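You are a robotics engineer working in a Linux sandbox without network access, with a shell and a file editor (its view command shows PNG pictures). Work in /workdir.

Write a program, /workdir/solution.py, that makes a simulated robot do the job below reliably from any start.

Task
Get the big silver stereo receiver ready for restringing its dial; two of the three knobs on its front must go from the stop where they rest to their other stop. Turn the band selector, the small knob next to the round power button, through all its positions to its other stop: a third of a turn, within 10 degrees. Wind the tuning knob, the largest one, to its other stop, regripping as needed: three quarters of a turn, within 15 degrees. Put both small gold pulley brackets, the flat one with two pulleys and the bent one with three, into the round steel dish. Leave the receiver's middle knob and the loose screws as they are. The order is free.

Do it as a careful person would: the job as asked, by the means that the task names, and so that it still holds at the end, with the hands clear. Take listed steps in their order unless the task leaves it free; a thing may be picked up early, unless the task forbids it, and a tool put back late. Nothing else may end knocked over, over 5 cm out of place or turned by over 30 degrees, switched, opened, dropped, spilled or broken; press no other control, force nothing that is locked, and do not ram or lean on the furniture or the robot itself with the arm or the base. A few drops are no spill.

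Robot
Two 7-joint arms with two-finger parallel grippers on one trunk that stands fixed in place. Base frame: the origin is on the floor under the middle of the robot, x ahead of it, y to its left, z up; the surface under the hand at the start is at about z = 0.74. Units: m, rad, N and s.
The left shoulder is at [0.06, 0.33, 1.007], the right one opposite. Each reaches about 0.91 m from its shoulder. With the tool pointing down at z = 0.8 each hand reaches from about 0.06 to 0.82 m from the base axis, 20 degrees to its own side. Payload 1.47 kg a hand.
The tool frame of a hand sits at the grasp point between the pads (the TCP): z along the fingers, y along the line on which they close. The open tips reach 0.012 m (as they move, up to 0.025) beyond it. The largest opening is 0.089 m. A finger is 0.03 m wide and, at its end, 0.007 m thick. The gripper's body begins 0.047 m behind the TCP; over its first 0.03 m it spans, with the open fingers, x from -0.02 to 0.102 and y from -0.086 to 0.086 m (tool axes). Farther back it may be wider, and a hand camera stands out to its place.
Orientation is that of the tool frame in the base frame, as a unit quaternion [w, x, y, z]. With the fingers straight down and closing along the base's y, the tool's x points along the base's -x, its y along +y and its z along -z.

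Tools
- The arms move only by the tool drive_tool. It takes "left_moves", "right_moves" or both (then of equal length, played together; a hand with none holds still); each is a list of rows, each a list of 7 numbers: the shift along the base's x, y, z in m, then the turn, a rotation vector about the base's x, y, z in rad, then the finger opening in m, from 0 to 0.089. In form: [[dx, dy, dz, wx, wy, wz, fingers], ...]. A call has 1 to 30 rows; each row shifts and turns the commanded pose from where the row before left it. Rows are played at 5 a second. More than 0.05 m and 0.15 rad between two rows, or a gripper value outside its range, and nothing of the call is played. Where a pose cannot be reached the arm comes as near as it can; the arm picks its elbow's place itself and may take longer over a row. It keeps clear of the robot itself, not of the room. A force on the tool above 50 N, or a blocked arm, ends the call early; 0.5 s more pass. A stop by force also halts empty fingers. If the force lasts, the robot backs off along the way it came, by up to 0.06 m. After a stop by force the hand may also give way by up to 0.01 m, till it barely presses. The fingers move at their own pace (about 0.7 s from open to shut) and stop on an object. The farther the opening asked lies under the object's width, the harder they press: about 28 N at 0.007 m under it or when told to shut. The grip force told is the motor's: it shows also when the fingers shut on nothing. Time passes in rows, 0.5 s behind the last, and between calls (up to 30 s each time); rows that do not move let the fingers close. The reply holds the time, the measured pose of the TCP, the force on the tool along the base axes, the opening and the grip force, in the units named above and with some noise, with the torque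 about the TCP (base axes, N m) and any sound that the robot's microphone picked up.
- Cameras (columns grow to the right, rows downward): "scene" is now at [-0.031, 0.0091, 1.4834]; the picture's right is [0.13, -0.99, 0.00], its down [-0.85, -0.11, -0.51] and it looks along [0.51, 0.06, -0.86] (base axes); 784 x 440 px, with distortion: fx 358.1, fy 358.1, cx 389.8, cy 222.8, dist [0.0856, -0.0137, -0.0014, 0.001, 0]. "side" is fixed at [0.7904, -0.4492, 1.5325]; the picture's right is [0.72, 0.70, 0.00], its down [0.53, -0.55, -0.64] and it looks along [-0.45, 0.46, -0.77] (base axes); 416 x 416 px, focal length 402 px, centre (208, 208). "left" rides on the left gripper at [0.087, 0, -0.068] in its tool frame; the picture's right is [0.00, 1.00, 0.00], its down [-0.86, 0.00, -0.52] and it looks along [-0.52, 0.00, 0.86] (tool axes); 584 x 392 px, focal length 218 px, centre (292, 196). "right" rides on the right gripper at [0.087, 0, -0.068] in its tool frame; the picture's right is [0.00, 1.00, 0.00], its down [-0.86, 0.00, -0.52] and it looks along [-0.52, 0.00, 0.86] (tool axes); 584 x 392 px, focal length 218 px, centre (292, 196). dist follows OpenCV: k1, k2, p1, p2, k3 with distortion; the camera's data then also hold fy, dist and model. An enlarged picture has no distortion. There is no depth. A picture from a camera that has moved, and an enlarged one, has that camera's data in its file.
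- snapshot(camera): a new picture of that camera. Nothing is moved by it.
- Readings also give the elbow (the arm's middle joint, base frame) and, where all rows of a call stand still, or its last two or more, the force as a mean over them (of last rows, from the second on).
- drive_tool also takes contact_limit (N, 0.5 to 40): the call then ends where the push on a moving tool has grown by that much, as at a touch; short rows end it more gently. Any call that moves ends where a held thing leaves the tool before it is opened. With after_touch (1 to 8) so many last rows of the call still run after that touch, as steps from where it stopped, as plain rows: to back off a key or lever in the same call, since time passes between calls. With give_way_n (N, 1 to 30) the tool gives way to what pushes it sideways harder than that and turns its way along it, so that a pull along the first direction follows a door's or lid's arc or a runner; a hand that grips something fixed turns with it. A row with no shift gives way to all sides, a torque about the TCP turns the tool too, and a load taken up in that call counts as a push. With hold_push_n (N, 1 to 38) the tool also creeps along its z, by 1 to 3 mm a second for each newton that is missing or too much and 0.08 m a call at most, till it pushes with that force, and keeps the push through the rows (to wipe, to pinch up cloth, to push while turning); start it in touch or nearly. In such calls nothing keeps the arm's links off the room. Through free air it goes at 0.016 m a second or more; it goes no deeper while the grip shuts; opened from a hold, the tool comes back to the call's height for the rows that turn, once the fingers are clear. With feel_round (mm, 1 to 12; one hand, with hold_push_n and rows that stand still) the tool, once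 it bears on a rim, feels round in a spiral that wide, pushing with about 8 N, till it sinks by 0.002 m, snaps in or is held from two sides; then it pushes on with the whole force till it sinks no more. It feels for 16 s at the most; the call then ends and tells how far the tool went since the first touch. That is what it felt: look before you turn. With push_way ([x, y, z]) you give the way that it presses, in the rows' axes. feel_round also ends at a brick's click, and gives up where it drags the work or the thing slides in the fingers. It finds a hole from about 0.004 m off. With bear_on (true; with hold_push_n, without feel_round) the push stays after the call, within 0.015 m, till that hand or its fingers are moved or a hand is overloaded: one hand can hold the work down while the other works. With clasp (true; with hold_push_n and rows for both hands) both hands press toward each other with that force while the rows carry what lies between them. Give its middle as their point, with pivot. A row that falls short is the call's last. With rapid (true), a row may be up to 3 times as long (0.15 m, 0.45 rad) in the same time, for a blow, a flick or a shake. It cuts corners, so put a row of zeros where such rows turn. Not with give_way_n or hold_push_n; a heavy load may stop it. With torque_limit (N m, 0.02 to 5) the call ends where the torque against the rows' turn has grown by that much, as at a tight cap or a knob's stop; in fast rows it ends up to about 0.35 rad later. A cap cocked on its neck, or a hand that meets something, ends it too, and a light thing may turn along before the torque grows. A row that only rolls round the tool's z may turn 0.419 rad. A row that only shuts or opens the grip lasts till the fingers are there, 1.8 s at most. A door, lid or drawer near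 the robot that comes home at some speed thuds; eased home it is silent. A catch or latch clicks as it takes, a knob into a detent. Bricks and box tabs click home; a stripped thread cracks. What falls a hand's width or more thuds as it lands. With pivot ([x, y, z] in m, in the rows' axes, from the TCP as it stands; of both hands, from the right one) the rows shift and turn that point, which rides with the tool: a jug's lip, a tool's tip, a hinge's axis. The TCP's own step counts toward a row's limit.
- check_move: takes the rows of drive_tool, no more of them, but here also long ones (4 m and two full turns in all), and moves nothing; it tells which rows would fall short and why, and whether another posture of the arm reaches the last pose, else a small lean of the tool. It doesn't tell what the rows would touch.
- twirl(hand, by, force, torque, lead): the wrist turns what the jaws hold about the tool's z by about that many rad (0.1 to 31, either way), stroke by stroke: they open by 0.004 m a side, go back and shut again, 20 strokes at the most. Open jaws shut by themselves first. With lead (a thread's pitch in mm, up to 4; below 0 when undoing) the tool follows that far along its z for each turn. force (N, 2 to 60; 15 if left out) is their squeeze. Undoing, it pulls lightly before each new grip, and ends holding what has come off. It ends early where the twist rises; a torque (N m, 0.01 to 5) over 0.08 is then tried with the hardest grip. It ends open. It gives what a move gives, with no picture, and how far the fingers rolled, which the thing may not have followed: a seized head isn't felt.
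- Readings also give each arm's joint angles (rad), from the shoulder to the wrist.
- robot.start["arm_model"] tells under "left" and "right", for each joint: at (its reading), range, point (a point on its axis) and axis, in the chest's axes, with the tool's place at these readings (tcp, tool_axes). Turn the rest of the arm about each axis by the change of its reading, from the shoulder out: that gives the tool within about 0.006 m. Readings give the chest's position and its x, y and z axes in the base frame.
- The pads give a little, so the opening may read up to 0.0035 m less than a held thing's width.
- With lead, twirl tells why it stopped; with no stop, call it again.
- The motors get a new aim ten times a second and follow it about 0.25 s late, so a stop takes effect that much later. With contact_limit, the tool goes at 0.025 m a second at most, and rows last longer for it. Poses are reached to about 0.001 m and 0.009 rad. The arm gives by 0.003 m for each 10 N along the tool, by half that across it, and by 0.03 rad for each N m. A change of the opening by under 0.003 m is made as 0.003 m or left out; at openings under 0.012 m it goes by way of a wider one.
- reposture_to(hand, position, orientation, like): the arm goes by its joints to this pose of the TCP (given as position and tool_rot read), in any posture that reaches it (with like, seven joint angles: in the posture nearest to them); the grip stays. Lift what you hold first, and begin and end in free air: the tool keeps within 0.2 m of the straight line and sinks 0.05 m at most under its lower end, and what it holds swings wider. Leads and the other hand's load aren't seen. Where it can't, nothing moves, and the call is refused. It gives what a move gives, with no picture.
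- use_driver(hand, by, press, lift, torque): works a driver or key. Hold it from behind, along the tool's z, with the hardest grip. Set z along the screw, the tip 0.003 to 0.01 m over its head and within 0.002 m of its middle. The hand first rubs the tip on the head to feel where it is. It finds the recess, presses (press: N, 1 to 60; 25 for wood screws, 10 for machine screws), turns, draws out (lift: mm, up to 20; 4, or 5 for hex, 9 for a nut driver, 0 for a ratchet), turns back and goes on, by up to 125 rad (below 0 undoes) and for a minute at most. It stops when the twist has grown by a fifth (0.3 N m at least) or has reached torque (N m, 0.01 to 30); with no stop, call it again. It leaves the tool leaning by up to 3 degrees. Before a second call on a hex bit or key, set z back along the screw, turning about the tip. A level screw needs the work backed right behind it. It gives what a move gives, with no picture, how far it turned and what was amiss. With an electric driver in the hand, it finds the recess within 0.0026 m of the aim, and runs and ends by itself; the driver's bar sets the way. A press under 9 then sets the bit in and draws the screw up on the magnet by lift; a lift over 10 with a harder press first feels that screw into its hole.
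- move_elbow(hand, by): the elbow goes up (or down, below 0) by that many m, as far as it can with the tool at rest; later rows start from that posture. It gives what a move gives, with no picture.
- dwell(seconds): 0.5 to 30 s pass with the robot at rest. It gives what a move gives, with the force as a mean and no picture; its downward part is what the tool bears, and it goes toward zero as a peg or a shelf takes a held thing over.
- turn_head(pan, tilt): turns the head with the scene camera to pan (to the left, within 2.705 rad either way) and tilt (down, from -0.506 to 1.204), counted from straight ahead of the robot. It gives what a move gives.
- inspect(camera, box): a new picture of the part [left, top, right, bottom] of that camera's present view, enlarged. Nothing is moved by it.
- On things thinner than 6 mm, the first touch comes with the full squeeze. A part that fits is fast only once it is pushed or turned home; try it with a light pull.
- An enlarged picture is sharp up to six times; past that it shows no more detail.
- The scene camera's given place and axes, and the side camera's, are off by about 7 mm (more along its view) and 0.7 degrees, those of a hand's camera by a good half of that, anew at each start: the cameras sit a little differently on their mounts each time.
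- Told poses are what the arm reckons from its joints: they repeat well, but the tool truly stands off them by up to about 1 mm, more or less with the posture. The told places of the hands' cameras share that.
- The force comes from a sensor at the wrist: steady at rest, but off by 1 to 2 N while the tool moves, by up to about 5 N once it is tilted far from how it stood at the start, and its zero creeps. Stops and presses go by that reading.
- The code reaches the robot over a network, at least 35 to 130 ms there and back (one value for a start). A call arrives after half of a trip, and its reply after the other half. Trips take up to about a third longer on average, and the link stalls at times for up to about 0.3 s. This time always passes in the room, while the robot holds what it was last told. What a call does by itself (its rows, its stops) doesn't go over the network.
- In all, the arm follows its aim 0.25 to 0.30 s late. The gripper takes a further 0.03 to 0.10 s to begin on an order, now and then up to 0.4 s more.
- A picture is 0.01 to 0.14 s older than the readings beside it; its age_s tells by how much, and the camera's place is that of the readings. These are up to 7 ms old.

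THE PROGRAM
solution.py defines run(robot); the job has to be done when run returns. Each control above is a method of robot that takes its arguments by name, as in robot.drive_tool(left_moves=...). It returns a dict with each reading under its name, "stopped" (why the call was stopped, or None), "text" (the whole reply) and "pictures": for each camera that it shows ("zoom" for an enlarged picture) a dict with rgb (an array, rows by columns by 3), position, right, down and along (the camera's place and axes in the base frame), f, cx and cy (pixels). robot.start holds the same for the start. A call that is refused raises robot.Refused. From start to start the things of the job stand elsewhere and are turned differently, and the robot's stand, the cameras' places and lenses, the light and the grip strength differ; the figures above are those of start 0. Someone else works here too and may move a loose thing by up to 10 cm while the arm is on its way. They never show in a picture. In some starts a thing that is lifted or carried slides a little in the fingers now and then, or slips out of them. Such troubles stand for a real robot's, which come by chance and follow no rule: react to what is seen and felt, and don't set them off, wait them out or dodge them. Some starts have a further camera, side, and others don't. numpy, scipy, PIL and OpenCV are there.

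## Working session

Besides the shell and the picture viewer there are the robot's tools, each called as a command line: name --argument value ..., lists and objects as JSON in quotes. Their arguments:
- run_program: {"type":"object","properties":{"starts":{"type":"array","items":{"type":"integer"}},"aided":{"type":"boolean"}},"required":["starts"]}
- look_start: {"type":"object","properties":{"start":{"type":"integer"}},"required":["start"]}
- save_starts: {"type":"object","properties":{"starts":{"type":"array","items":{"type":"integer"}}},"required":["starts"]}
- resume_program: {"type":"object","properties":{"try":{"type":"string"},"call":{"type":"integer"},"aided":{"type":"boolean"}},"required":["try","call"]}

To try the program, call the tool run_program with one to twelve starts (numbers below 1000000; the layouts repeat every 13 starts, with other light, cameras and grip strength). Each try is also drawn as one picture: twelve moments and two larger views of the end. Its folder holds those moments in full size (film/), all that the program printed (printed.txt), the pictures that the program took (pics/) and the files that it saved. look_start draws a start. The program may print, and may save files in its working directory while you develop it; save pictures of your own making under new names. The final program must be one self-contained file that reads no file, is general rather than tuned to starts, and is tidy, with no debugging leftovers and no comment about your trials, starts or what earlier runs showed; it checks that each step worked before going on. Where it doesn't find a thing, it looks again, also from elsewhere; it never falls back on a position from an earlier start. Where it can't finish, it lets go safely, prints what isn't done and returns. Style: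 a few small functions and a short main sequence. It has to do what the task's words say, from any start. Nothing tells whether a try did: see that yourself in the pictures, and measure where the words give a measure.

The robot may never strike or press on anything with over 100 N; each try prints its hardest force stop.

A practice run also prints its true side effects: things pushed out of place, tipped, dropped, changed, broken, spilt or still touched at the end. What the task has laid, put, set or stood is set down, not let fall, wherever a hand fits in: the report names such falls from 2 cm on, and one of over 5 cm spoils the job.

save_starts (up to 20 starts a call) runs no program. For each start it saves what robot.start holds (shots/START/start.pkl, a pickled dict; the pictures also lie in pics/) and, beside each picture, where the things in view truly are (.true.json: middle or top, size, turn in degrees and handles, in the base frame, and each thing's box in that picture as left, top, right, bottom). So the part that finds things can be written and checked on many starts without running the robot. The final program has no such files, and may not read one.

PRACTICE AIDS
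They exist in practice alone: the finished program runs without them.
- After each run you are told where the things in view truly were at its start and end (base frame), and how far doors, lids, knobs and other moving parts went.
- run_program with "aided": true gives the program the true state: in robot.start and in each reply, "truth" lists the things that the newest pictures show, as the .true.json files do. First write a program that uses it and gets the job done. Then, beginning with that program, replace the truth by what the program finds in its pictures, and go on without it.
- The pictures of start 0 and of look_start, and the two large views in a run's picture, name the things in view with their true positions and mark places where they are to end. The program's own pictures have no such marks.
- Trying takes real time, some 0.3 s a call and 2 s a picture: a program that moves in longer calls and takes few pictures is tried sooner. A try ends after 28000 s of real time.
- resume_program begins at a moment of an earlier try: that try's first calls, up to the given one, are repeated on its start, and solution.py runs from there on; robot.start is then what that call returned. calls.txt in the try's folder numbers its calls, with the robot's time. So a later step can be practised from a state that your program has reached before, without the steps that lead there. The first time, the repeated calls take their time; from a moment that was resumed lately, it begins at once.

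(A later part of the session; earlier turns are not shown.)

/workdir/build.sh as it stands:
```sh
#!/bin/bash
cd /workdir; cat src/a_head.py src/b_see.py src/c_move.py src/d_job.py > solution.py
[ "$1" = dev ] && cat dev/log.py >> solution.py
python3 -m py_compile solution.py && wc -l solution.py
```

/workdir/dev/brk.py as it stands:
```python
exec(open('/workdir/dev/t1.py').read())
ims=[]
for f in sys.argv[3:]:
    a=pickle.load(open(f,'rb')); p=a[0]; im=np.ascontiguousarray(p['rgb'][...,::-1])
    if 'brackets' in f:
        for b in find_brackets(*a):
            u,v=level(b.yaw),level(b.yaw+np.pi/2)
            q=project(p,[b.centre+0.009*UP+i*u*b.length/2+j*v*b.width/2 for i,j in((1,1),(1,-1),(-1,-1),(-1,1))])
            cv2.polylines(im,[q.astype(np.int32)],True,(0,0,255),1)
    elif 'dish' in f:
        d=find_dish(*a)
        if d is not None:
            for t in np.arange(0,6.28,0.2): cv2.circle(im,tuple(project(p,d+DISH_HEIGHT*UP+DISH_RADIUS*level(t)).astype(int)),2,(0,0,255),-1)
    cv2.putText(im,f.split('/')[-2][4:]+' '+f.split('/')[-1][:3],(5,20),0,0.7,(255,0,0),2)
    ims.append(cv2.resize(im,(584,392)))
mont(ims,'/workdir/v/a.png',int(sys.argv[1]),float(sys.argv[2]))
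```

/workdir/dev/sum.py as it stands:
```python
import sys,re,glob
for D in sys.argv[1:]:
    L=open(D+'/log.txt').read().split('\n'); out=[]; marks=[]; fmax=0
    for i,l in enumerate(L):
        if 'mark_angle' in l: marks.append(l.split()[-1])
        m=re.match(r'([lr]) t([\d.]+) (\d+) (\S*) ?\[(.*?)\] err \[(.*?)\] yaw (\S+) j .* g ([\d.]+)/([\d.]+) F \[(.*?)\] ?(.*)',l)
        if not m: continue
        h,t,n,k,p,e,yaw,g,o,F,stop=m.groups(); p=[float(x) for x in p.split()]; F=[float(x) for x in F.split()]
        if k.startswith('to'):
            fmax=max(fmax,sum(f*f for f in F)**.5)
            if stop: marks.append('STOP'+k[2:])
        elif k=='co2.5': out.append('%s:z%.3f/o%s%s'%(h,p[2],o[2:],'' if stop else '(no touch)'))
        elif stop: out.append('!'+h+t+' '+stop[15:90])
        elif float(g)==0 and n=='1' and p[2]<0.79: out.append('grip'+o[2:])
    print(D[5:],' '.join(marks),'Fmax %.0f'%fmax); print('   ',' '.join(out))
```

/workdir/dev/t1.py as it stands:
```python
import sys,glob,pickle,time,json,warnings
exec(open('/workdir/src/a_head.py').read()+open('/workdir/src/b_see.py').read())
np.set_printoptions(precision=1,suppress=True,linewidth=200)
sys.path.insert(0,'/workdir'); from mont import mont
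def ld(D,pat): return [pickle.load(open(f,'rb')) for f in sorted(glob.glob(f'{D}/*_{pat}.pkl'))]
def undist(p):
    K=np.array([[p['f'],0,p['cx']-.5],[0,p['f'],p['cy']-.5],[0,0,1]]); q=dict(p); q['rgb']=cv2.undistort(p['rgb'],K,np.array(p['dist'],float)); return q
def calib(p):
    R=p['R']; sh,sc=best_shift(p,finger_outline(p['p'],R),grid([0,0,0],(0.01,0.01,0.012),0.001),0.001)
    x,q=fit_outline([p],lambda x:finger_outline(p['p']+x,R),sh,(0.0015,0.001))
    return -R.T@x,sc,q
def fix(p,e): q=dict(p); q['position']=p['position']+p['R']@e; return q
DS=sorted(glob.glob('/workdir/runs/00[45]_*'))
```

run_program --starts '[227,228,230,234,236]' --aided true

```text
start 227: the program ran to its end; ended at 166 s after 138 calls; force stops 0; side effects: none; picture: runs/014_start227/film.png
truly, at the start (base frame, m): receiver band knob middle [0.688, 0.246, 0.79], turned to 0.0 degrees (shut 0.0, open 120.0); receiver tuning knob middle [0.753, 0.083, 0.804], turned to 0.0 degrees (shut 0.0, open 270.0); three pulley bracket middle [0.541, -0.218, 0.753], turned -166.0 degrees; steel parts dish middle [0.352, 0.246, 0.761], turned 64.0 degrees; two pulley bracket middle [0.571, 0.037, 0.746], turned -136.0 degrees; dial cord pulley middle [0.542, -0.209, 0.756], turned to -0.0 degrees (shut 0.0, open 360.0); snapped dial cord middle [0.597, -0.146, 0.751]; dial pointer carriage middle [0.588, -0.021, 0.747], turned -86.0 degrees; cross screwdriver middle [0.555, 0.26, 0.755], turned -82.0 degrees; receiver power button middle [0.652, 0.355, 0.79], slid to -0.0 (shut 0.0, open 0.002); pliers middle [0.622, 0.303, 0.748], turned 105.0 degrees; receiver volume knob middle [0.718, 0.172, 0.79], turned to 0.0 degrees (shut 0.0, open 270.0); parts scale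 tare button middle [0.364, 0.545, 0.759], slid to -0.0 (shut 0.0, open 0.002); sorting tray middle [0.578, -0.435, 0.75], turned -90.0 degrees
truly, at the end (base frame, m): receiver band knob middle [0.688, 0.246, 0.79], turned to 0.0 degrees (shut 0.0, open 120.0); receiver tuning knob middle [0.753, 0.083, 0.804], turned to 0.0 degrees (shut 0.0, open 270.0); three pulley bracket middle [0.362, 0.228, 0.767], turned 49.0 degrees; steel parts dish middle [0.352, 0.246, 0.761], turned 64.0 degrees; two pulley bracket middle [0.334, 0.264, 0.764], turned -35.0 degrees; parts scale tare button middle [0.364, 0.545, 0.759], slid to -0.0 (shut 0.0, open 0.002); dial cord pulley middle [0.32, 0.267, 0.761], turned to -1973.2 degrees (shut 0.0, open 360.0); dial cord pulley middle [0.355, 0.272, 0.764], turned to 85.6 degrees (shut 0.0, open 360.0); parts scale middle [0.45, 0.6, 0.749], turned -90.0 degrees; dial cord pulley middle [0.366, 0.22, 0.77], turned to 15.2 degrees (shut 0.0, open 360.0); dial cord pulley middle [0.358, 0.225, 0.761], turned to -0.0 degrees (shut 0.0, open 360.0); dial cord pulley middle [0.347, 0.213, 0.758], turned to 10.3 degrees (shut 0.0, open 360.0); sorting tray middle [0.578, -0.435, 0.75], turned -90.0 degrees; cross screwdriver middle [0.555, 0.26, 0.755], turned -82.0 degrees
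truly, parts that move: receiver band knob turns from 0 (shut) to 120 (open) degrees: 0 at the start, 0 to 0 on the way, 0 at the end; receiver tuning knob turns from 0 (shut) to 270 (open) degrees: 0 at the start, 0 to 0 on the way, 0 at the end; dial cord pulley turns from 0 (shut) to 360 (open) degrees: -0 at the start, -0 to -0 on the way, -0 at the end; receiver power button slides from 0 (shut) to 2 (open) mm: -0 at the start, -0 to -0 on the way, -0 at the end; receiver volume knob turns from 0 (shut) to 270 (open) degrees: 0 at the start, 0 to 0 on the way, 0 at the end; parts scale tare button slides from 0 (shut) to 2 (open) mm: -0 at the start, -0 to -0 on the way, -0 at the end; dial cord pulley turns from 0 (shut) to 360 (open) degrees: -0 at the start, -0 to -0 on the way, -0 at the end; dial cord pulley turns from 0 (shut) to 360 (open) degrees: -0 at the start, -0 to -0 on the way, -0 at the end
mode ('reach', 0.62)
Done.

start 228: the program ran to its end; ended at 197 s after 183 calls; force stops 0; side effects: none; picture: runs/014_start228/film.png
truly, at the start (base frame, m): receiver band knob middle [0.688, 0.196, 0.79], turned to 0.0 degrees (shut 0.0, open 120.0); receiver tuning knob middle [0.753, 0.033, 0.804], turned to 0.0 degrees (shut 0.0, open 270.0); three pulley bracket middle [0.614, -0.315, 0.753], turned 121.0 degrees; steel parts dish middle [0.341, -0.055, 0.761], turned -60.0 degrees; two pulley bracket middle [0.584, 0.048, 0.746], turned -162.0 degrees; parts scale tare button middle [0.364, 0.495, 0.759], slid to -0.0 (shut 0.0, open 0.002); parts scale middle [0.45, 0.55, 0.749], turned -90.0 degrees; snapped dial cord middle [0.597, -0.196, 0.751]; dial pointer carriage middle [0.588, -0.071, 0.747], turned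 -86.0 degrees
truly, at the end (base frame, m): receiver band knob middle [0.688, 0.196, 0.79], turned to 0.0 degrees (shut 0.0, open 120.0); receiver tuning knob middle [0.753, 0.033, 0.804], turned to 0.0 degrees (shut 0.0, open 270.0); three pulley bracket middle [0.326, -0.07, 0.767], turned 147.0 degrees; steel parts dish middle [0.341, -0.055, 0.761], turned -60.0 degrees; two pulley bracket middle [0.359, -0.033, 0.764], turned 109.0 degrees; parts scale tare button middle [0.364, 0.495, 0.759], slid to -0.0 (shut 0.0, open 0.002); parts scale middle [0.45, 0.55, 0.749], turned -90.0 degrees; sorting tray middle [0.578, -0.485, 0.75], turned -90.0 degrees
truly, parts that move: receiver band knob turns from 0 (shut) to 120 (open) degrees: 0 at the start, 0 to 0 on the way, 0 at the end; receiver tuning knob turns from 0 (shut) to 270 (open) degrees: 0 at the start, 0 to 0 on the way, 0 at the end; parts scale tare button slides from 0 (shut) to 2 (open) mm: -0 at the start, -0 to -0 on the way, -0 at the end; receiver power button slides from 0 (shut) to 2 (open) mm: -0 at the start, -0 to -0 on the way, -0 at the end; dial cord pulley turns from 0 (shut) to 360 (open) degrees: -0 at the start, -0 to -0 on the way, -0 at the end; dial cord pulley turns from 0 (shut) to 360 (open) degrees: -0 at the start, -0 to -0 on the way, -0 at the end; dial cord pulley turns from 0 (shut) to 360 (open) degrees: -0 at the start, -0 to -0 on the way, -0 at the end; receiver volume knob turns from 0 (shut) to 270 (open) degrees: 0 at the start, 0 to 0 on the way, 0 at the end
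mode ('blind',)
Done.

start 230: the program ran to its end; ended at 340 s after 264 calls; force stops 0; side effects: none; picture: runs/014_start230/film.png
truly, at the start (base frame, m): receiver band knob middle [0.638, 0.246, 0.79], turned to 0.0 degrees (shut 0.0, open 120.0); receiver tuning knob middle [0.703, 0.083, 0.804], turned to 0.0 degrees (shut 0.0, open 270.0); three pulley bracket middle [0.495, -0.262, 0.753], turned -178.0 degrees; steel parts dish middle [0.353, -0.103, 0.761], turned -137.0 degrees; two pulley bracket middle [0.504, 0.035, 0.746], turned -61.0 degrees; parts scale tare button middle [0.314, 0.545, 0.759], slid to -0.0 (shut 0.0, open 0.002); parts scale middle [0.4, 0.6, 0.749], turned -90.0 degrees; dial cord pulley middle [0.498, -0.254, 0.756], turned to -0.0 degrees (shut 0.0, open 360.0); snapped dial cord middle [0.547, -0.146, 0.751]; dial pointer carriage middle [0.538, -0.021, 0.747], turned -86.0 degrees; stereo receiver cord middle [0.67, 0.626, 0.753]; stereo receiver plug middle [0.68, 0.75, 0.788], turned -90.0 degrees; receiver power button middle [0.602, 0.355, 0.79], slid to -0.0 (shut 0.0, open 0.002)
truly, at the end (base frame, m): receiver band knob middle [0.638, 0.246, 0.79], turned to 0.0 degrees (shut 0.0, open 120.0); receiver tuning knob middle [0.703, 0.083, 0.804], turned to 0.0 degrees (shut 0.0, open 270.0); three pulley bracket middle [0.34, -0.122, 0.766], turned 155.0 degrees; steel parts dish middle [0.353, -0.103, 0.761], turned -137.0 degrees; two pulley bracket middle [0.366, -0.082, 0.76], turned 101.0 degrees; parts scale tare button middle [0.314, 0.545, 0.759], slid to -0.0 (shut 0.0, open 0.002); parts scale middle [0.4, 0.6, 0.749], turned -90.0 degrees; sorting tray middle [0.528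, -0.435, 0.75], turned -90.0 degrees; cross screwdriver middle [0.505, 0.26, 0.755], turned -82.0 degrees; receiver power button middle [0.602, 0.355, 0.79], slid to -0.0 (shut 0.0, open 0.002); pulled tuning knob middle [0.53, -0.7, 0.749], turned -90.0 degrees; dial cord pulley middle [0.339, -0.125, 0.774], turned to 27.4 degrees (shut 0.0, open 360.0); dial cord pulley middle [0.363, -0.123, 0.77], turned to -130.7 degrees (shut 0.0, open 360.0); dial cord pulley middle [0.348, -0.119, 0.766], turned to -0.2 degrees (shut 0.0, open 360.0); pliers middle [0.572, 0.303, 0.748], turned 105.0 degrees
truly, parts that move: receiver band knob turns from 0 (shut) to 120 (open) degrees: 0 at the start, 0 to 0 on the way, 0 at the end; receiver tuning knob turns from 0 (shut) to 270 (open) degrees: 0 at the start, 0 to 0 on the way, 0 at the end; parts scale tare button slides from 0 (shut) to 2 (open) mm: -0 at the start, -0 to -0 on the way, -0 at the end; dial cord pulley turns from 0 (shut) to 360 (open) degrees: -0 at the start, -42.5 to -0 on the way, -42.5 at the end; receiver power button slides from 0 (shut) to 2 (open) mm: -0 at the start, -0 to -0 on the way, -0 at the end; dial cord pulley turns from 0 (shut) to 360 (open) degrees: -0 at the start, -0 to -0 on the way, -0 at the end; dial cord pulley turns from 0 (shut) to 360 (open) degrees: -0 at the start, -0 to -0 on the way, -0 at the end; dial cord pulley turns from 0 (shut) to 360 (open) degrees: -0 at the start, -0 to -0 on the way, -0 at the end
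mode ('drop', [0.05, 0.2, None, 0.0, 0.1, None])
Trying again: the bracket isn't in the fingers
Trying again: the bracket isn't in the fingers
Trying again: the bracket isn't in the fingers
Trying again: the bracket isn't in the fingers
Done.

start 234: the program ran to its end; ended at 275 s after 223 calls; force stops 0; side effects: none; picture: runs/014_start234/film.png
truly, at the start (base frame, m): receiver band knob middle [0.638, 0.246, 0.79], turned to 0.0 degrees (shut 0.0, open 120.0); receiver tuning knob middle [0.703, 0.083, 0.804], turned to 0.0 degrees (shut 0.0, open 270.0); three pulley bracket middle [0.483, -0.294, 0.753], turned 1.0 degrees; steel parts dish middle [0.323, -0.138, 0.761], turned -7.0 degrees; two pulley bracket middle [0.501, 0.091, 0.746], turned -163.0 degrees; snapped dial cord middle [0.547, -0.146, 0.751]; snapped dial cord middle [0.6, -0.148, 0.748]; dial pointer carriage middle [0.538, -0.021, 0.747], turned -86.0 degrees; parts scale tare button middle [0.314, 0.545, 0.759], slid to -0.0 (shut 0.0, open 0.002); dial cord pulley middle [0.48, -0.303, 0.756], turned to -0.0 degrees (shut 0.0, open 360.0); parts scale middle [0.4, 0.6, 0.749], turned -90.0 degrees; dial cord pulley middle [0.461, -0.293, 0.744], turned to 0.0 degrees (shut 0.0, open 360.0); dial cord pulley middle [0.498, 0.069, 0.749], turned to -0.0 degrees (shut 0.0, open 360.0); dial cord pulley middle [0.509, 0.103, 0.749], turned to -0.0 degrees (shut 0.0, open 360.0); zip bag middle [0.714, -0.292, 0.742], its own corners [[0.637, -0.372, 0.744], [0.798, -0.364, 0.745], [0.79, -0.214, 0.743], [0.63, -0.223, 0.745]], 100% lying open; sorting tray middle [0.528, -0.435, 0.75], turned -90.0 degrees
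truly, at the end (base frame, m): receiver band knob middle [0.638, 0.246, 0.79], turned to 0.0 degrees (shut 0.0, open 120.0); receiver tuning knob middle [0.703, 0.083, 0.804], turned to 0.0 degrees (shut 0.0, open 270.0); three pulley bracket middle [0.319, -0.161, 0.766], turned 2.0 degrees; steel parts dish middle [0.323, -0.138, 0.761], turned -7.0 degrees; two pulley bracket middle [0.326, -0.114, 0.763], turned 41.0 degrees; parts scale tare button middle [0.314, 0.545, 0.759], slid to -0.0 (shut 0.0, open 0.002); parts scale middle [0.4, 0.6, 0.749], turned -90.0 degrees; sorting tray middle [0.529, -0.436, 0.75], turned -91.0 degrees; dial cord pulley middle [0.298, -0.17, 0.77], turned to 191.5 degrees (shut 0.0, open 360.0); dial cord pulley middle [0.313, -0.167, 0.766], turned to 2.7 degrees (shut 0.0, open 360.0); cross screwdriver middle [0.505, 0.26, 0.755], turned -82.0 degrees; dial cord pulley middle [0.318, -0.158, 0.774], turned to 53.2 degrees (shut 0.0, open 360.0); receiver power button middle [0.602, 0.355, 0.79], slid to -0.0 (shut 0.0, open 0.002); pulled tuning knob middle [0.53, -0.7, 0.749], turned -90.0 degrees; pliers middle [0.572, 0.303, 0.748], turned 105.0 degrees
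truly, parts that move: receiver band knob turns from 0 (shut) to 120 (open) degrees: 0 at the start, 0 to 0 on the way, 0 at the end; receiver tuning knob turns from 0 (shut) to 270 (open) degrees: 0 at the start, 0 to 0 on the way, 0 at the end; parts scale tare button slides from 0 (shut) to 2 (open) mm: -0 at the start, -0 to -0 on the way, -0 at the end; dial cord pulley turns from 0 (shut) to 360 (open) degrees: -0 at the start, -0 to -0 on the way, -0 at the end; dial cord pulley turns from 0 (shut) to 360 (open) degrees: 0 at the start, 0 to 0 on the way, 0 at the end; dial cord pulley turns from 0 (shut) to 360 (open) degrees: -0 at the start, -0 to -0 on the way, -0 at the end; dial cord pulley turns from 0 (shut) to 360 (open) degrees: -0 at the start, -0 to -0 on the way, -0 at the end; receiver power button slides from 0 (shut) to 2 (open) mm: -0 at the start, -0 to -0 on the way, -0 at the end
mode ('drop', [0.0, 0.0, None, 0.0, None])
Trying again: the bracket isn't in the fingers
Trying again: the bracket isn't in the fingers
Trying again: the bracket isn't in the fingers
Done.

start 236: the program ran to its end; ended at 255 s after 184 calls; force stops 0; side effects: screw black was pushed out of place; picture: runs/014_start236/film.png
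truly, at the start (base frame, m): receiver band knob middle [0.638, 0.296, 0.79], turned to 0.0 degrees (shut 0.0, open 120.0); receiver tuning knob middle [0.703, 0.133, 0.804], turned to 0.0 degrees (shut 0.0, open 270.0); three pulley bracket middle [0.565, -0.208, 0.753], turned 1.0 degrees; steel parts dish middle [0.364, 0.122, 0.761], turned -70.0 degrees; two pulley bracket middle [0.664, -0.09, 0.746], turned 0.0 degrees; snapped dial cord middle [0.547, -0.096, 0.751]; dial cord pulley middle [0.562, -0.217, 0.756], turned to -0.0 degrees (shut 0.0, open 360.0); snapped dial cord middle [0.6, -0.098, 0.748]; dial pointer carriage middle [0.538, 0.029, 0.747], turned -86.0 degrees; dial cord pulley middle [0.653, -0.099, 0.749], turned to -0.0 degrees (shut 0.0, open 360.0); dial cord pulley middle [0.673, -0.07, 0.749], turned to -0.0 degrees (shut 0.0, open 360.0); sorting tray middle [0.528, -0.385, 0.75], turned -90.0 degrees; cross screwdriver middle [0.505, 0.31, 0.755], turned -82.0 degrees; zip bag middle [0.714, -0.242, 0.742], its own corners [[0.637, -0.322, 0.744], [0.798, -0.314, 0.745], [0.79, -0.164, 0.743], [0.63, -0.173, 0.745]], 100% lying open; receiver power button middle [0.602, 0.405, 0.79], slid to -0.0 (shut 0.0, open 0.002); pliers middle [0.572, 0.353, 0.748], turned 105.0 degrees
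truly, at the end (base frame, m): receiver band knob middle [0.638, 0.296, 0.79], turned to 0.0 degrees (shut 0.0, open 120.0); receiver tuning knob middle [0.703, 0.133, 0.804], turned to 0.0 degrees (shut 0.0, open 270.0); three pulley bracket middle [0.367, 0.14, 0.767], turned 7.0 degrees; steel parts dish middle [0.364, 0.122, 0.761], turned -70.0 degrees; two pulley bracket middle [0.36, 0.095, 0.76], turned 67.0 degrees; parts scale tare button middle [0.314, 0.595, 0.759], slid to -0.0 (shut 0.0, open 0.002); parts scale middle [0.4, 0.65, 0.749], turned -90.0 degrees; sorting tray middle [0.528, -0.385, 0.75], turned -90.0 degrees; cross screwdriver middle [0.505, 0.31, 0.755], turned -82.0 degrees; receiver power button middle [0.602, 0.405, 0.79], slid to -0.0 (shut 0.0, open 0.002); pulled tuning knob middle [0.53, -0.65, 0.749], turned -90.0 degrees; pulled tone knob middle [0.515, -0.705, 0.749], turned -10.0 degrees; pliers middle [0.572, 0.353, 0.748], turned 105.0 degrees; dial cord pulley middle [0.361, 0.14, 0.761], turned to -0.5 degrees (shut 0.0, open 360.0); dial cord pulley middle [0.345, 0.139, 0.758], turned to 184.1 degrees (shut 0.0, open 360.0); dial cord pulley middle [0.365, 0.131, 0.77], turned to 82.8 degrees (shut 0.0, open 360.0)
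truly, parts that move: receiver band knob turns from 0 (shut) to 120 (open) degrees: 0 at the start, 0 to 0 on the way, 0 at the end; receiver tuning knob turns from 0 (shut) to 270 (open) degrees: 0 at the start, 0 to 0 on the way, 0 at the end; dial cord pulley turns from 0 (shut) to 360 (open) degrees: -0 at the start, -0 to -0 on the way, -0 at the end; dial cord pulley turns from 0 (shut) to 360 (open) degrees: -0 at the start, -0 to -0 on the way, -0 at the end; dial cord pulley turns from 0 (shut) to 360 (open) degrees: -0 at the start, -0 to -0 on the way, -0 at the end; receiver power button slides from 0 (shut) to 2 (open) mm: -0 at the start, -0 to -0 on the way, -0 at the end; parts scale tare button slides from 0 (shut) to 2 (open) mm: -0 at the start, -0 to -0 on the way, -0 at the end; receiver volume knob turns from 0 (shut) to 270 (open) degrees: 0 at the start, 0 to 0 on the way, 0 at the end
mode ('drop', [0.3, None, 0.45, None])
Trying again: the bracket isn't in the fingers
Trying again: the bracket isn't in the fingers
Done.
```

```bash
cd /workdir; python3 dev/sum.py runs/014*; grep -n "DROP\|find_brackets" runs/014_start236/log.txt | cut -c1-220; ls runs/014_start236/*find_brackets.pkl | tr '\n' ' '
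```

```text
014_start227  Fmax 0
    l:z0.765/o0275 grip0167 l:z0.785/o0092 r:z0.764/o0391 grip0275 r:z0.766/o0265 l:z0.764/o0401 grip0275 l:z0.780/o0272
014_start228  Fmax 0
    l:z0.766/o0289 grip0168 l:z0.788/o0092 r:z0.764/o0393 grip0276 r:z0.779/o0276
014_start230  Fmax 0
    l:z0.765/o0287 grip0172 l:z0.779/o0000 grip0000 l:z0.765/o0287 grip0163 l:z0.778/o0000 grip0000 l:z0.765/o0284 grip0163 l:z0.780/o0163 r:z0.764/o0388 grip0281 r:z0.778/o0000 grip0000 r:z0.764/o0388 grip0275 r:z0.778/o0000 grip0000 r:z0.765/o0343 grip0260 r:z0.783/o0224
014_start234  Fmax 0
    r:z0.784/o0391 r:z0.764/o0391 grip0276 r:z0.778/o0000 grip0000 r:z0.765/o0344 grip0260 r:z0.778/o0000 grip0000 r:z0.765/o0352 grip0256 r:z0.779/o0260 l:z0.765/o0289 grip0104 l:z0.778/o0000 grip0000 r:z0.765/o0276 grip0144 r:z0.779/o0144
014_start236  Fmax 0
    r:z0.765/o0288 grip0171 r:z0.778/o0000 grip0000 r:z0.770/o0344 r:z0.770/o0344 r:z0.770/o0344 r:z0.770/o0344 r:z0.770/o0344 r:z0.769/o0344 grip0092 r:z0.784/o0092 r:z0.764/o0392 grip0277 r:z0.778/o0000 grip0000 r:z0.764/o0392 grip0277 r:z0.779/o0263
13:  [3] find_brackets [(array([ 0.6659, -0.0867,  0.7404]), 0.9325, 0.0524, 0.0181), (array([ 0.5702, -0.2111,  0.7404]), 2.7986, 0.0616, 0.0262)]
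18:  [4] find_brackets [(array([ 0.6633, -0.0858,  0.7404]), 0.9894, 0.0513, 0.0128), (array([ 0.5662, -0.2108,  0.7404]), 0.1149, 0.0535, 0.0333)]
22:  [5] find_brackets [(array([ 0.6619, -0.0866,  0.7404]), 1.1357, 0.0533, 0.0175)]
31:DROP 0.3
41:  [8] find_brackets []
44:  [10] find_brackets [(array([ 0.5707, -0.2113,  0.7404]), 2.7986, 0.0627, 0.0262), (array([ 0.5424, -0.032 ,  0.7404]), 0.6107, 0.0553, 0.0165)]
47:  [11] find_brackets [(array([ 0.5411, -0.0341,  0.7404]), 0.4869, 0.0501, 0.0208)]
51:  [12] find_brackets [(array([ 0.54  , -0.0359,  0.7404]), 0.4248, 0.05, 0.0238)]
81:  [15] find_brackets [(array([0.3607, 0.0933, 0.7544]), 0.2141, 0.0554, 0.0163)]
84:  [17] find_brackets [(array([ 0.5707, -0.2113,  0.7404]), 2.7986, 0.0627, 0.0262)]
86:  [18] find_brackets [(array([ 0.5643, -0.211 ,  0.7404]), 2.8462, 0.0561, 0.0263)]
89:  [19] find_brackets [(array([ 0.5655, -0.2106,  0.7404]), 2.8565, 0.0624, 0.0283)]
98:DROP 0.45
110:  [23] find_brackets [(array([0.3606, 0.0936, 0.7544]), 0.2171, 0.0557, 0.0158)]
113:  [25] find_brackets [(array([ 0.457 , -0.0679,  0.7404]), 2.6779, 0.0601, 0.0258)]
115:  [26] find_brackets [(array([ 0.4511, -0.0669,  0.7404]), 2.7414, 0.0571, 0.0252)]
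118:  [27] find_brackets [(array([ 0.4524, -0.0684,  0.7404]), 2.715, 0.0631, 0.0283)]
132:  [30] find_brackets [(array([0.3662, 0.1402, 0.7544]), 2.8966, 0.0552, 0.0275), (array([0.3609, 0.0937, 0.7544]), 0.2247, 0.0549, 0.0147)]
runs/014_start236/003_find_brackets.pkl runs/014_start236/004_find_brackets.pkl runs/014_start236/005_find_brackets.pkl runs/014_start236/008_find_brackets.pkl runs/014_start236/010_find_brackets.pkl runs/014_start236/011_find_brackets.pkl runs/014_start236/012_find_brackets.pkl runs/014_start236/015_find_brackets.pkl runs/014_start236/017_find_brackets.pkl runs/014_start236/018_find_brackets.pkl runs/014_start236/019_find_brackets.pkl runs/014_start236/023_find_brackets.pkl runs/014_start236/025_find_brackets.pkl runs/014_start236/026_find_brackets.pkl runs/014_start236/027_find_brackets.pkl runs/014_start236/030_find_brackets.pkl 
```

```bash
cd /workdir; D=runs/014_start236; python3 dev/brk.py 3 0.75 $D/003_find_brackets.pkl $D/004_find_brackets.pkl $D/011_find_brackets.pkl $D/012_find_brackets.pkl $D/015_find_brackets.pkl $D/026_find_brackets.pkl
```

```text
(no output)
```

View /workdir/v/a.png

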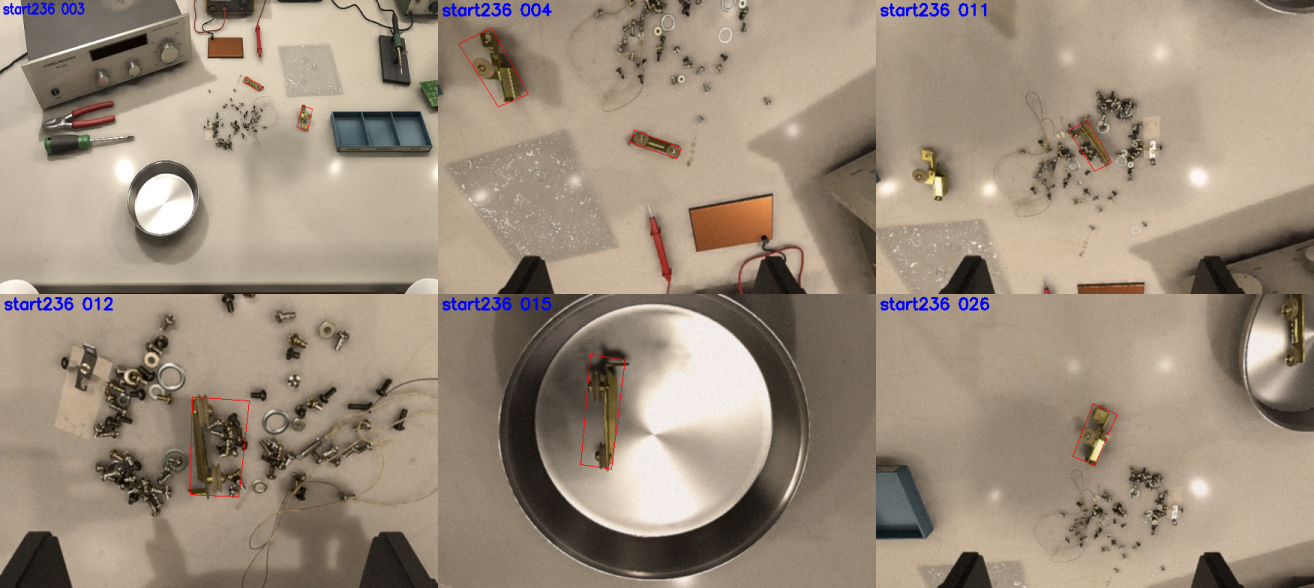

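```bash
cd /workdir; ./build.sh dev; python3 -c "print([(n,n%13) for n in (107,108,109,111,113,115)])"
```

```text
790 solution.py
[(107, 3), (108, 4), (109, 5), (111, 7), (113, 9), (115, 11)]
```

run_program --starts '[107,108,109,111,113,115]'

```text
start 107: the program ran to its end; ended at 230 s after 183 calls; force stops 0; side effects: none; picture: runs/015_start107/film.png
truly, at the start (base frame, m): receiver band knob middle [0.638, 0.196, 0.79], turned to 0.0 degrees (shut 0.0, open 120.0); receiver tuning knob middle [0.703, 0.033, 0.804], turned to 0.0 degrees (shut 0.0, open 270.0); three pulley bracket middle [0.666, -0.2, 0.753], turned 57.0 degrees; steel parts dish middle [0.297, 0.096, 0.761], turned -57.0 degrees; two pulley bracket middle [0.529, 0.055, 0.746], turned 39.0 degrees; snapped dial cord middle [0.547, -0.196, 0.751]; dial pointer carriage middle [0.538, -0.071, 0.747], turned -86.0 degrees; snapped dial cord middle [0.6, -0.198, 0.748]; cross screwdriver middle [0.505, 0.21, 0.755], turned -82.0 degrees; receiver power button middle [0.602, 0.305, 0.79], slid to -0.0 (shut 0.0, open 0.002); dial cord pulley middle [0.526, 0.041, 0.749], turned to -0.0 degrees (shut 0.0, open 360.0); dial cord pulley middle [0.671, -0.207, 0.756], turned to -0.0 degrees (shut 0.0, open 360.0); dial cord pulley middle [0.523, 0.077, 0.749], turned to -0.0 degrees (shut 0.0, open 360.0); pliers middle [0.572, 0.253, 0.748], turned 105.0 degrees; receiver volume knob middle [0.668, 0.121, 0.79], turned to 0.0 degrees (shut 0.0, open 270.0); sorting tray middle [0.528, -0.485, 0.75], turned -90.0 degrees
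truly, at the end (base frame, m): receiver band knob middle [0.638, 0.196, 0.79], turned to 120.0 degrees (shut 0.0, open 120.0); receiver tuning knob middle [0.703, 0.033, 0.804], turned to 269.7 degrees (shut 0.0, open 270.0); three pulley bracket middle [0.298, 0.073, 0.767], turned -171.0 degrees; steel parts dish middle [0.297, 0.096, 0.761], turned -57.0 degrees; two pulley bracket middle [0.3, 0.12, 0.76], turned 104.0 degrees; parts scale tare button middle [0.314, 0.495, 0.759], slid to -0.0 (shut 0.0, open 0.002); parts scale middle [0.4, 0.55, 0.749], turned -90.0 degrees; sorting tray middle [0.528, -0.485, 0.75], turned -90.0 degrees; receiver power button middle [0.602, 0.305, 0.79], slid to -0.0 (shut 0.0, open 0.002); cross screwdriver middle [0.505, 0.21, 0.755], turned -82.0 degrees; dial cord pulley middle [0.279, 0.126, 0.759], turned to -0.1 degrees (shut 0.0, open 360.0); dial cord pulley middle [0.312, 0.114, 0.768], turned to -2.4 degrees (shut 0.0, open 360.0)
truly, parts that move: receiver band knob turns from 0 (shut) to 120 (open) degrees: 0 at the start, 0 to 120 on the way, 120 at the end; receiver tuning knob turns from 0 (shut) to 270 (open) degrees: 0 at the start, 0 to 269.7 on the way, 269.7 at the end; receiver power button slides from 0 (shut) to 2 (open) mm: -0 at the start, -0 to -0 on the way, -0 at the end; dial cord pulley turns from 0 (shut) to 360 (open) degrees: -0 at the start, -0 to -0 on the way, -0 at the end; dial cord pulley turns from 0 (shut) to 360 (open) degrees: -0 at the start, -0 to -0 on the way, -0 at the end; dial cord pulley turns from 0 (shut) to 360 (open) degrees: -0 at the start, -0 to -0 on the way, -0 at the end; receiver volume knob turns from 0 (shut) to 270 (open) degrees: 0 at the start, 0 to 0 on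 the way, 0 at the end; parts scale tare button slides from 0 (shut) to 2 (open) mm: -0 at the start, -0 to -0 on the way, -0 at the end
Done.

start 108: the program ran to its end; ended at 235 s after 179 calls; force stops 0; side effects: none; picture: runs/015_start108/film.png
truly, at the start (base frame, m): receiver band knob middle [0.638, 0.296, 0.79], turned to 0.0 degrees (shut 0.0, open 120.0); receiver tuning knob middle [0.703, 0.133, 0.804], turned to 0.0 degrees (shut 0.0, open 270.0); three pulley bracket middle [0.601, -0.221, 0.753], turned -79.0 degrees; steel parts dish middle [0.341, 0.275, 0.761], turned -163.0 degrees; two pulley bracket middle [0.501, 0.091, 0.746], turned 120.0 degrees; snapped dial cord middle [0.547, -0.096, 0.751]; dial cord pulley middle [0.592, -0.22, 0.756], turned to -0.0 degrees (shut 0.0, open 360.0); dial pointer carriage middle [0.538, 0.029, 0.747], turned -86.0 degrees; dial cord pulley middle [0.478, 0.089, 0.749], turned to -0.0 degrees (shut 0.0, open 360.0); dial cord pulley middle [0.514, 0.086, 0.749], turned to -0.0 degrees (shut 0.0, open 360.0); bagged pot washer middle [0.672, -0.222, 0.741], turned -90.0 degrees; cross screwdriver middle [0.505, 0.31, 0.755], turned -82.0 degrees; sorting tray middle [0.528, -0.385, 0.75], turned -90.0 degrees; zip bag middle [0.714, -0.242, 0.742], its own corners [[0.637, -0.322, 0.744], [0.798, -0.313, 0.745], [0.79, -0.164, 0.743], [0.63, -0.172, 0.745]], 100% lying open; receiver power button middle [0.602, 0.405, 0.79], slid to -0.0 (shut 0.0, open 0.002); pliers middle [0.572, 0.353, 0.748], turned 105.0 degrees
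truly, at the end (base frame, m): receiver band knob middle [0.638, 0.296, 0.79], turned to 120.0 degrees (shut 0.0, open 120.0); receiver tuning knob middle [0.703, 0.133, 0.804], turned to 269.9 degrees (shut 0.0, open 270.0); three pulley bracket middle [0.344, 0.253, 0.767], turned 14.0 degrees; steel parts dish middle [0.341, 0.275, 0.761], turned -163.0 degrees; two pulley bracket middle [0.34, 0.298, 0.764], turned 157.0 degrees; parts scale tare button middle [0.314, 0.595, 0.759], slid to -0.0 (shut 0.0, open 0.002); dial cord pulley middle [0.321, 0.287, 0.764], turned to -12.2 degrees (shut 0.0, open 360.0); dial cord pulley middle [0.354, 0.299, 0.761], turned to -1771.2 degrees (shut 0.0, open 360.0); parts scale middle [0.4, 0.65, 0.749], turned -90.0 degrees; dial cord pulley middle [0.343, 0.245, 0.77], turned to 17.3 degrees (shut 0.0, open 360.0); dial cord pulley middle [0.338, 0.253, 0.761], turned to 0.0 degrees (shut 0.0, open 360.0); dial cord pulley middle [0.322, 0.25, 0.758], turned to 19.9 degrees (shut 0.0, open 360.0); cross screwdriver middle [0.505, 0.31, 0.755], turned -82.0 degrees; sorting tray middle [0.528, -0.385, 0.75], turned -90.0 degrees; receiver power button middle [0.602, 0.405, 0.79], slid to -0.0 (shut 0.0, open 0.002); pulled tuning knob middle [0.53, -0.65, 0.749], turned -90.0 degrees
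truly, parts that move: receiver band knob turns from 0 (shut) to 120 (open) degrees: 0 at the start, 0 to 120 on the way, 120 at the end; receiver tuning knob turns from 0 (shut) to 270 (open) degrees: 0 at the start, 0 to 269.9 on the way, 269.9 at the end; dial cord pulley turns from 0 (shut) to 360 (open) degrees: -0 at the start, -0 to -0 on the way, -0 at the end; dial cord pulley turns from 0 (shut) to 360 (open) degrees: -0 at the start, -0 to -0 on the way, -0 at the end; dial cord pulley turns from 0 (shut) to 360 (open) degrees: -0 at the start, -0 to -0 on the way, -0 at the end; receiver power button slides from 0 (shut) to 2 (open) mm: -0 at the start, -0 to -0 on the way, -0 at the end; parts scale tare button slides from 0 (shut) to 2 (open) mm: -0 at the start, -0 to -0 on the way, -0 at the end; receiver volume knob turns from 0 (shut) to 270 (open) degrees: 0 at the start, 0 to 0 on the way, 0 at the end
Done.

start 109: the program ran to its end; ended at 259 s after 184 calls; force stops 0; side effects: none; picture: runs/015_start109/film.png
truly, at the start (base frame, m): receiver band knob middle [0.638, 0.196, 0.79], turned to 0.0 degrees (shut 0.0, open 120.0); receiver tuning knob middle [0.703, 0.033, 0.804], turned to 0.0 degrees (shut 0.0, open 270.0); three pulley bracket middle [0.576, -0.305, 0.753], turned -115.0 degrees; steel parts dish middle [0.346, -0.102, 0.761], turned -109.0 degrees; two pulley bracket middle [0.493, -0.008, 0.746], turned -87.0 degrees; cross screwdriver middle [0.505, 0.21, 0.755], turned -82.0 degrees; dial cord pulley middle [0.483, 0.003, 0.749], turned to -0.0 degrees (shut 0.0, open 360.0); snapped dial cord middle [0.547, -0.196, 0.751]; receiver power button middle [0.602, 0.305, 0.79], slid to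 -0.0 (shut 0.0, open 0.002); receiver volume knob middle [0.668, 0.121, 0.79], turned to 0.0 degrees (shut 0.0, open 270.0); pliers middle [0.572, 0.253, 0.748], turned 105.0 degrees; dial cord pulley middle [0.513, -0.017, 0.749], turned to -0.0 degrees (shut 0.0, open 360.0); dial cord pulley middle [0.57, -0.299, 0.756], turned to -0.0 degrees (shut 0.0, open 360.0); snapped dial cord middle [0.6, -0.198, 0.748]; dial pointer carriage middle [0.538, -0.071, 0.747], turned -86.0 degrees; stereo receiver middle [0.781, 0.21, 0.812], turned -68.0 degrees
truly, at the end (base frame, m): receiver band knob middle [0.638, 0.196, 0.79], turned to 120.0 degrees (shut 0.0, open 120.0); receiver tuning knob middle [0.703, 0.033, 0.804], turned to 269.7 degrees (shut 0.0, open 270.0); three pulley bracket middle [0.347, -0.123, 0.767], turned -168.0 degrees; steel parts dish middle [0.346, -0.102, 0.761], turned -109.0 degrees; two pulley bracket middle [0.344, -0.072, 0.764], turned -73.0 degrees; parts scale tare button middle [0.314, 0.495, 0.759], slid to -0.0 (shut 0.0, open 0.002); parts scale middle [0.4, 0.55, 0.749], turned -90.0 degrees; sorting tray middle [0.528, -0.485, 0.75], turned -90.0 degrees; receiver power button middle [0.602, 0.305, 0.79], slid to -0.0 (shut 0.0, open 0.002); cross screwdriver middle [0.505, 0.21, 0.755], turned -82.0 degrees; dial cord pulley middle [0.353, -0.124, 0.761], turned to -0.0 degrees (shut 0.0, open 360.0); dial cord pulley middle [0.348, -0.115, 0.77], turned to 16.5 degrees (shut 0.0, open 360.0)
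truly, parts that move: receiver band knob turns from 0 (shut) to 120 (open) degrees: 0 at the start, 0 to 120 on the way, 120 at the end; receiver tuning knob turns from 0 (shut) to 270 (open) degrees: 0 at the start, 0 to 269.7 on the way, 269.7 at the end; dial cord pulley turns from 0 (shut) to 360 (open) degrees: -0 at the start, -0 to -0 on the way, -0 at the end; receiver power button slides from 0 (shut) to 2 (open) mm: -0 at the start, -0 to -0 on the way, -0 at the end; receiver volume knob turns from 0 (shut) to 270 (open) degrees: 0 at the start, 0 to 0 on the way, 0 at the end; dial cord pulley turns from 0 (shut) to 360 (open) degrees: -0 at the start, -0 to -0 on the way, -0 at the end; dial cord pulley turns from 0 (shut) to 360 (open) degrees: -0 at the start, -0 to -0 on the way, -0 at the end; parts scale tare button slides from 0 (shut) to 2 (open) mm: -0 at the start, -0 to -0 on the way, -0 at the end
Done.

start 111: the program ran to its end; ended at 236 s after 185 calls; force stops 0; side effects: none; picture: runs/015_start111/film.png
truly, at the start (base frame, m): receiver band knob middle [0.688, 0.196, 0.79], turned to 0.0 degrees (shut 0.0, open 120.0); receiver tuning knob middle [0.753, 0.033, 0.804], turned to 0.0 degrees (shut 0.0, open 270.0); three pulley bracket middle [0.614, -0.315, 0.753], turned 121.0 degrees; steel parts dish middle [0.341, -0.055, 0.761], turned -60.0 degrees; two pulley bracket middle [0.584, 0.048, 0.746], turned -162.0 degrees; snapped dial cord middle [0.597, -0.196, 0.751]; dial pointer carriage middle [0.588, -0.071, 0.747], turned -86.0 degrees; parts scale tare button middle [0.364, 0.495, 0.759], slid to -0.0 (shut 0.0, open 0.002); parts scale middle [0.45, 0.55, 0.749], turned -90.0 degrees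; dial cord pulley middle [0.623, -0.313, 0.756], turned to -0.0 degrees (shut 0.0, open 360.0)
truly, at the end (base frame, m): receiver band knob middle [0.688, 0.196, 0.79], turned to 120.0 degrees (shut 0.0, open 120.0); receiver tuning knob middle [0.753, 0.033, 0.804], turned to 269.5 degrees (shut 0.0, open 270.0); three pulley bracket middle [0.343, -0.078, 0.767], turned -162.0 degrees; steel parts dish middle [0.341, -0.055, 0.761], turned -60.0 degrees; two pulley bracket middle [0.354, -0.031, 0.764], turned 126.0 degrees; parts scale tare button middle [0.364, 0.495, 0.759], slid to -0.0 (shut 0.0, open 0.002); parts scale middle [0.45, 0.55, 0.749], turned -90.0 degrees; sorting tray middle [0.578, -0.485, 0.75], turned -90.0 degrees
truly, parts that move: receiver band knob turns from 0 (shut) to 120 (open) degrees: 0 at the start, 0 to 120 on the way, 120 at the end; receiver tuning knob turns from 0 (shut) to 270 (open) degrees: 0 at the start, 0 to 269.5 on the way, 269.5 at the end; parts scale tare button slides from 0 (shut) to 2 (open) mm: -0 at the start, -0 to -0 on the way, -0 at the end; dial cord pulley turns from 0 (shut) to 360 (open) degrees: -0 at the start, -0 to -0 on the way, -0 at the end; receiver power button slides from 0 (shut) to 2 (open) mm: -0 at the start, -0 to -0 on the way, -0 at the end; dial cord pulley turns from 0 (shut) to 360 (open) degrees: -0 at the start, -0 to -0 on the way, -0 at the end; dial cord pulley turns from 0 (shut) to 360 (open) degrees: -0 at the start, -0 to -0 on the way, -0 at the end; receiver volume knob turns from 0 (shut) to 270 (open) degrees: 0 at the start, 0 to 0 on the way, 0 at the end
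Done.

start 113: the program ran to its end; ended at 240 s after 175 calls; force stops 0; side effects: none; picture: runs/015_start113/film.png
truly, at the start (base frame, m): receiver band knob middle [0.638, 0.246, 0.79], turned to 0.0 degrees (shut 0.0, open 120.0); receiver tuning knob middle [0.703, 0.083, 0.804], turned to 0.0 degrees (shut 0.0, open 270.0); three pulley bracket middle [0.495, -0.262, 0.753], turned -178.0 degrees; steel parts dish middle [0.353, -0.103, 0.761], turned -137.0 degrees; two pulley bracket middle [0.504, 0.035, 0.746], turned -61.0 degrees; parts scale tare button middle [0.314, 0.545, 0.759], slid to -0.0 (shut 0.0, open 0.002); parts scale middle [0.4, 0.6, 0.749], turned -90.0 degrees; dial cord pulley middle [0.498, -0.254, 0.756], turned to -0.0 degrees (shut 0.0, open 360.0); snapped dial cord middle [0.547, -0.146, 0.751]; dial pointer carriage middle [0.538, -0.021, 0.747], turned -86.0 degrees; dial cord pulley middle [0.491, 0.041, 0.749], turned to -0.0 degrees (shut 0.0, open 360.0); dial cord pulley middle [0.527, 0.037, 0.749], turned to -0.0 degrees (shut 0.0, open 360.0); sorting tray middle [0.528, -0.435, 0.75], turned -90.0 degrees; stereo receiver cord middle [0.67, 0.626, 0.753]; stereo receiver plug middle [0.68, 0.75, 0.788], turned -90.0 degrees; receiver power button middle [0.602, 0.355, 0.79], slid to -0.0 (shut 0.0, open 0.002)
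truly, at the end (base frame, m): receiver band knob middle [0.638, 0.246, 0.79], turned to 120.0 degrees (shut 0.0, open 120.0); receiver tuning knob middle [0.703, 0.083, 0.804], turned to 269.9 degrees (shut 0.0, open 270.0); three pulley bracket middle [0.348, -0.127, 0.767], turned 175.0 degrees; steel parts dish middle [0.353, -0.103, 0.761], turned -137.0 degrees; two pulley bracket middle [0.359, -0.087, 0.76], turned -76.0 degrees; parts scale tare button middle [0.314, 0.545, 0.759], slid to -0.0 (shut 0.0, open 0.002); parts scale middle [0.4, 0.6, 0.749], turned -90.0 degrees; sorting tray middle [0.528, -0.435, 0.75], turned -90.0 degrees; cross screwdriver middle [0.505, 0.26, 0.755], turned -82.0 degrees; receiver power button middle [0.602, 0.355, 0.79], slid to -0.0 (shut 0.0, open 0.002); pulled tuning knob middle [0.53, -0.7, 0.749], turned -90.0 degrees; dial cord pulley middle [0.354, -0.129, 0.761], turned to -0.0 degrees (shut 0.0, open 360.0); dial cord pulley middle [0.352, -0.12, 0.77], turned to -2.5 degrees (shut 0.0, open 360.0); dial cord pulley middle [0.37, -0.131, 0.758], turned to -0.1 degrees (shut 0.0, open 360.0); pliers middle [0.572, 0.303, 0.748], turned 105.0 degrees
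truly, parts that move: receiver band knob turns from 0 (shut) to 120 (open) degrees: 0 at the start, 0 to 120 on the way, 120 at the end; receiver tuning knob turns from 0 (shut) to 270 (open) degrees: 0 at the start, 0 to 269.9 on the way, 269.9 at the end; parts scale tare button slides from 0 (shut) to 2 (open) mm: -0 at the start, -0 to -0 on the way, -0 at the end; dial cord pulley turns from 0 (shut) to 360 (open) degrees: -0 at the start, -0 to -0 on the way, -0 at the end; dial cord pulley turns from 0 (shut) to 360 (open) degrees: -0 at the start, -0 to -0 on the way, -0 at the end; dial cord pulley turns from 0 (shut) to 360 (open) degrees: -0 at the start, -0 to -0 on the way, -0 at the end; receiver power button slides from 0 (shut) to 2 (open) mm: -0 at the start, -0 to -0 on the way, -0 at the end; dial cord pulley turns from 0 (shut) to 360 (open) degrees: -0 at the start, -0 to -0 on the way, -0 at the end
Done.

start 115: the program ran to its end; ended at 234 s after 177 calls; force stops 0; side effects: none; picture: runs/015_start115/film.png
truly, at the start (base frame, m): receiver band knob middle [0.638, 0.246, 0.79], turned to 0.0 degrees (shut 0.0, open 120.0); receiver tuning knob middle [0.703, 0.083, 0.804], turned to 0.0 degrees (shut 0.0, open 270.0); three pulley bracket middle [0.527, -0.244, 0.753], turned 112.0 degrees; steel parts dish middle [0.358, 0.003, 0.761], turned -162.0 degrees; two pulley bracket middle [0.497, 0.035, 0.746], turned 37.0 degrees; snapped dial cord middle [0.547, -0.146, 0.751]; dial pointer carriage middle [0.538, -0.021, 0.747], turned -86.0 degrees; dial cord pulley middle [0.493, 0.021, 0.749], turned to -0.0 degrees (shut 0.0, open 360.0); dial cord pulley middle [0.536, -0.244, 0.756], turned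 to -0.0 degrees (shut 0.0, open 360.0); snapped dial cord middle [0.6, -0.148, 0.748]; parts scale tare button middle [0.314, 0.545, 0.759], slid to -0.0 (shut 0.0, open 0.002); dial cord pulley middle [0.492, 0.057, 0.749], turned to -0.0 degrees (shut 0.0, open 360.0); parts scale middle [0.4, 0.6, 0.749], turned -90.0 degrees; dial cord pulley middle [0.534, -0.265, 0.744], turned to 0.0 degrees (shut 0.0, open 360.0); receiver volume knob middle [0.668, 0.171, 0.79], turned to 0.0 degrees (shut 0.0, open 270.0); zip bag middle [0.714, -0.292, 0.742], its own corners [[0.637, -0.372, 0.744], [0.798, -0.364, 0.745], [0.79, -0.214, 0.743], [0.63, -0.223, 0.745]], 100% lying open
truly, at the end (base frame, m): receiver band knob middle [0.638, 0.246, 0.79], turned to 120.0 degrees (shut 0.0, open 120.0); receiver tuning knob middle [0.703, 0.083, 0.804], turned to 269.6 degrees (shut 0.0, open 270.0); three pulley bracket middle [0.357, -0.022, 0.767], turned -178.0 degrees; steel parts dish middle [0.358, 0.003, 0.761], turned -162.0 degrees; two pulley bracket middle [0.363, 0.023, 0.76], turned 113.0 degrees; parts scale tare button middle [0.314, 0.545, 0.759], slid to -0.0 (shut 0.0, open 0.002); parts scale middle [0.4, 0.6, 0.749], turned -90.0 degrees; sorting tray middle [0.528, -0.435, 0.75], turned -90.0 degrees; cross screwdriver middle [0.505, 0.26, 0.755], turned -82.0 degrees; receiver power button middle [0.602, 0.355, 0.79], slid to -0.0 (shut 0.0, open 0.002); pulled tuning knob middle [0.53, -0.7, 0.749], turned -90.0 degrees; pliers middle [0.572, 0.303, 0.748], turned 105.0 degrees
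truly, parts that move: receiver band knob turns from 0 (shut) to 120 (open) degrees: 0 at the start, 0 to 120 on the way, 120 at the end; receiver tuning knob turns from 0 (shut) to 270 (open) degrees: 0 at the start, 0 to 269.6 on the way, 269.6 at the end; dial cord pulley turns from 0 (shut) to 360 (open) degrees: -0 at the start, -0 to -0 on the way, -0 at the end; dial cord pulley turns from 0 (shut) to 360 (open) degrees: -0 at the start, -0 to -0 on the way, -0 at the end; parts scale tare button slides from 0 (shut) to 2 (open) mm: -0 at the start, -0 to -0 on the way, -0 at the end; dial cord pulley turns from 0 (shut) to 360 (open) degrees: -0 at the start, -0 to -0 on the way, -0 at the end; dial cord pulley turns from 0 (shut) to 360 (open) degrees: 0 at the start, 0 to 0 on the way, 0 at the end; receiver volume knob turns from 0 (shut) to 270 (open) degrees: 0 at the start, 0 to 0 on the way, 0 at the end
Done.
```

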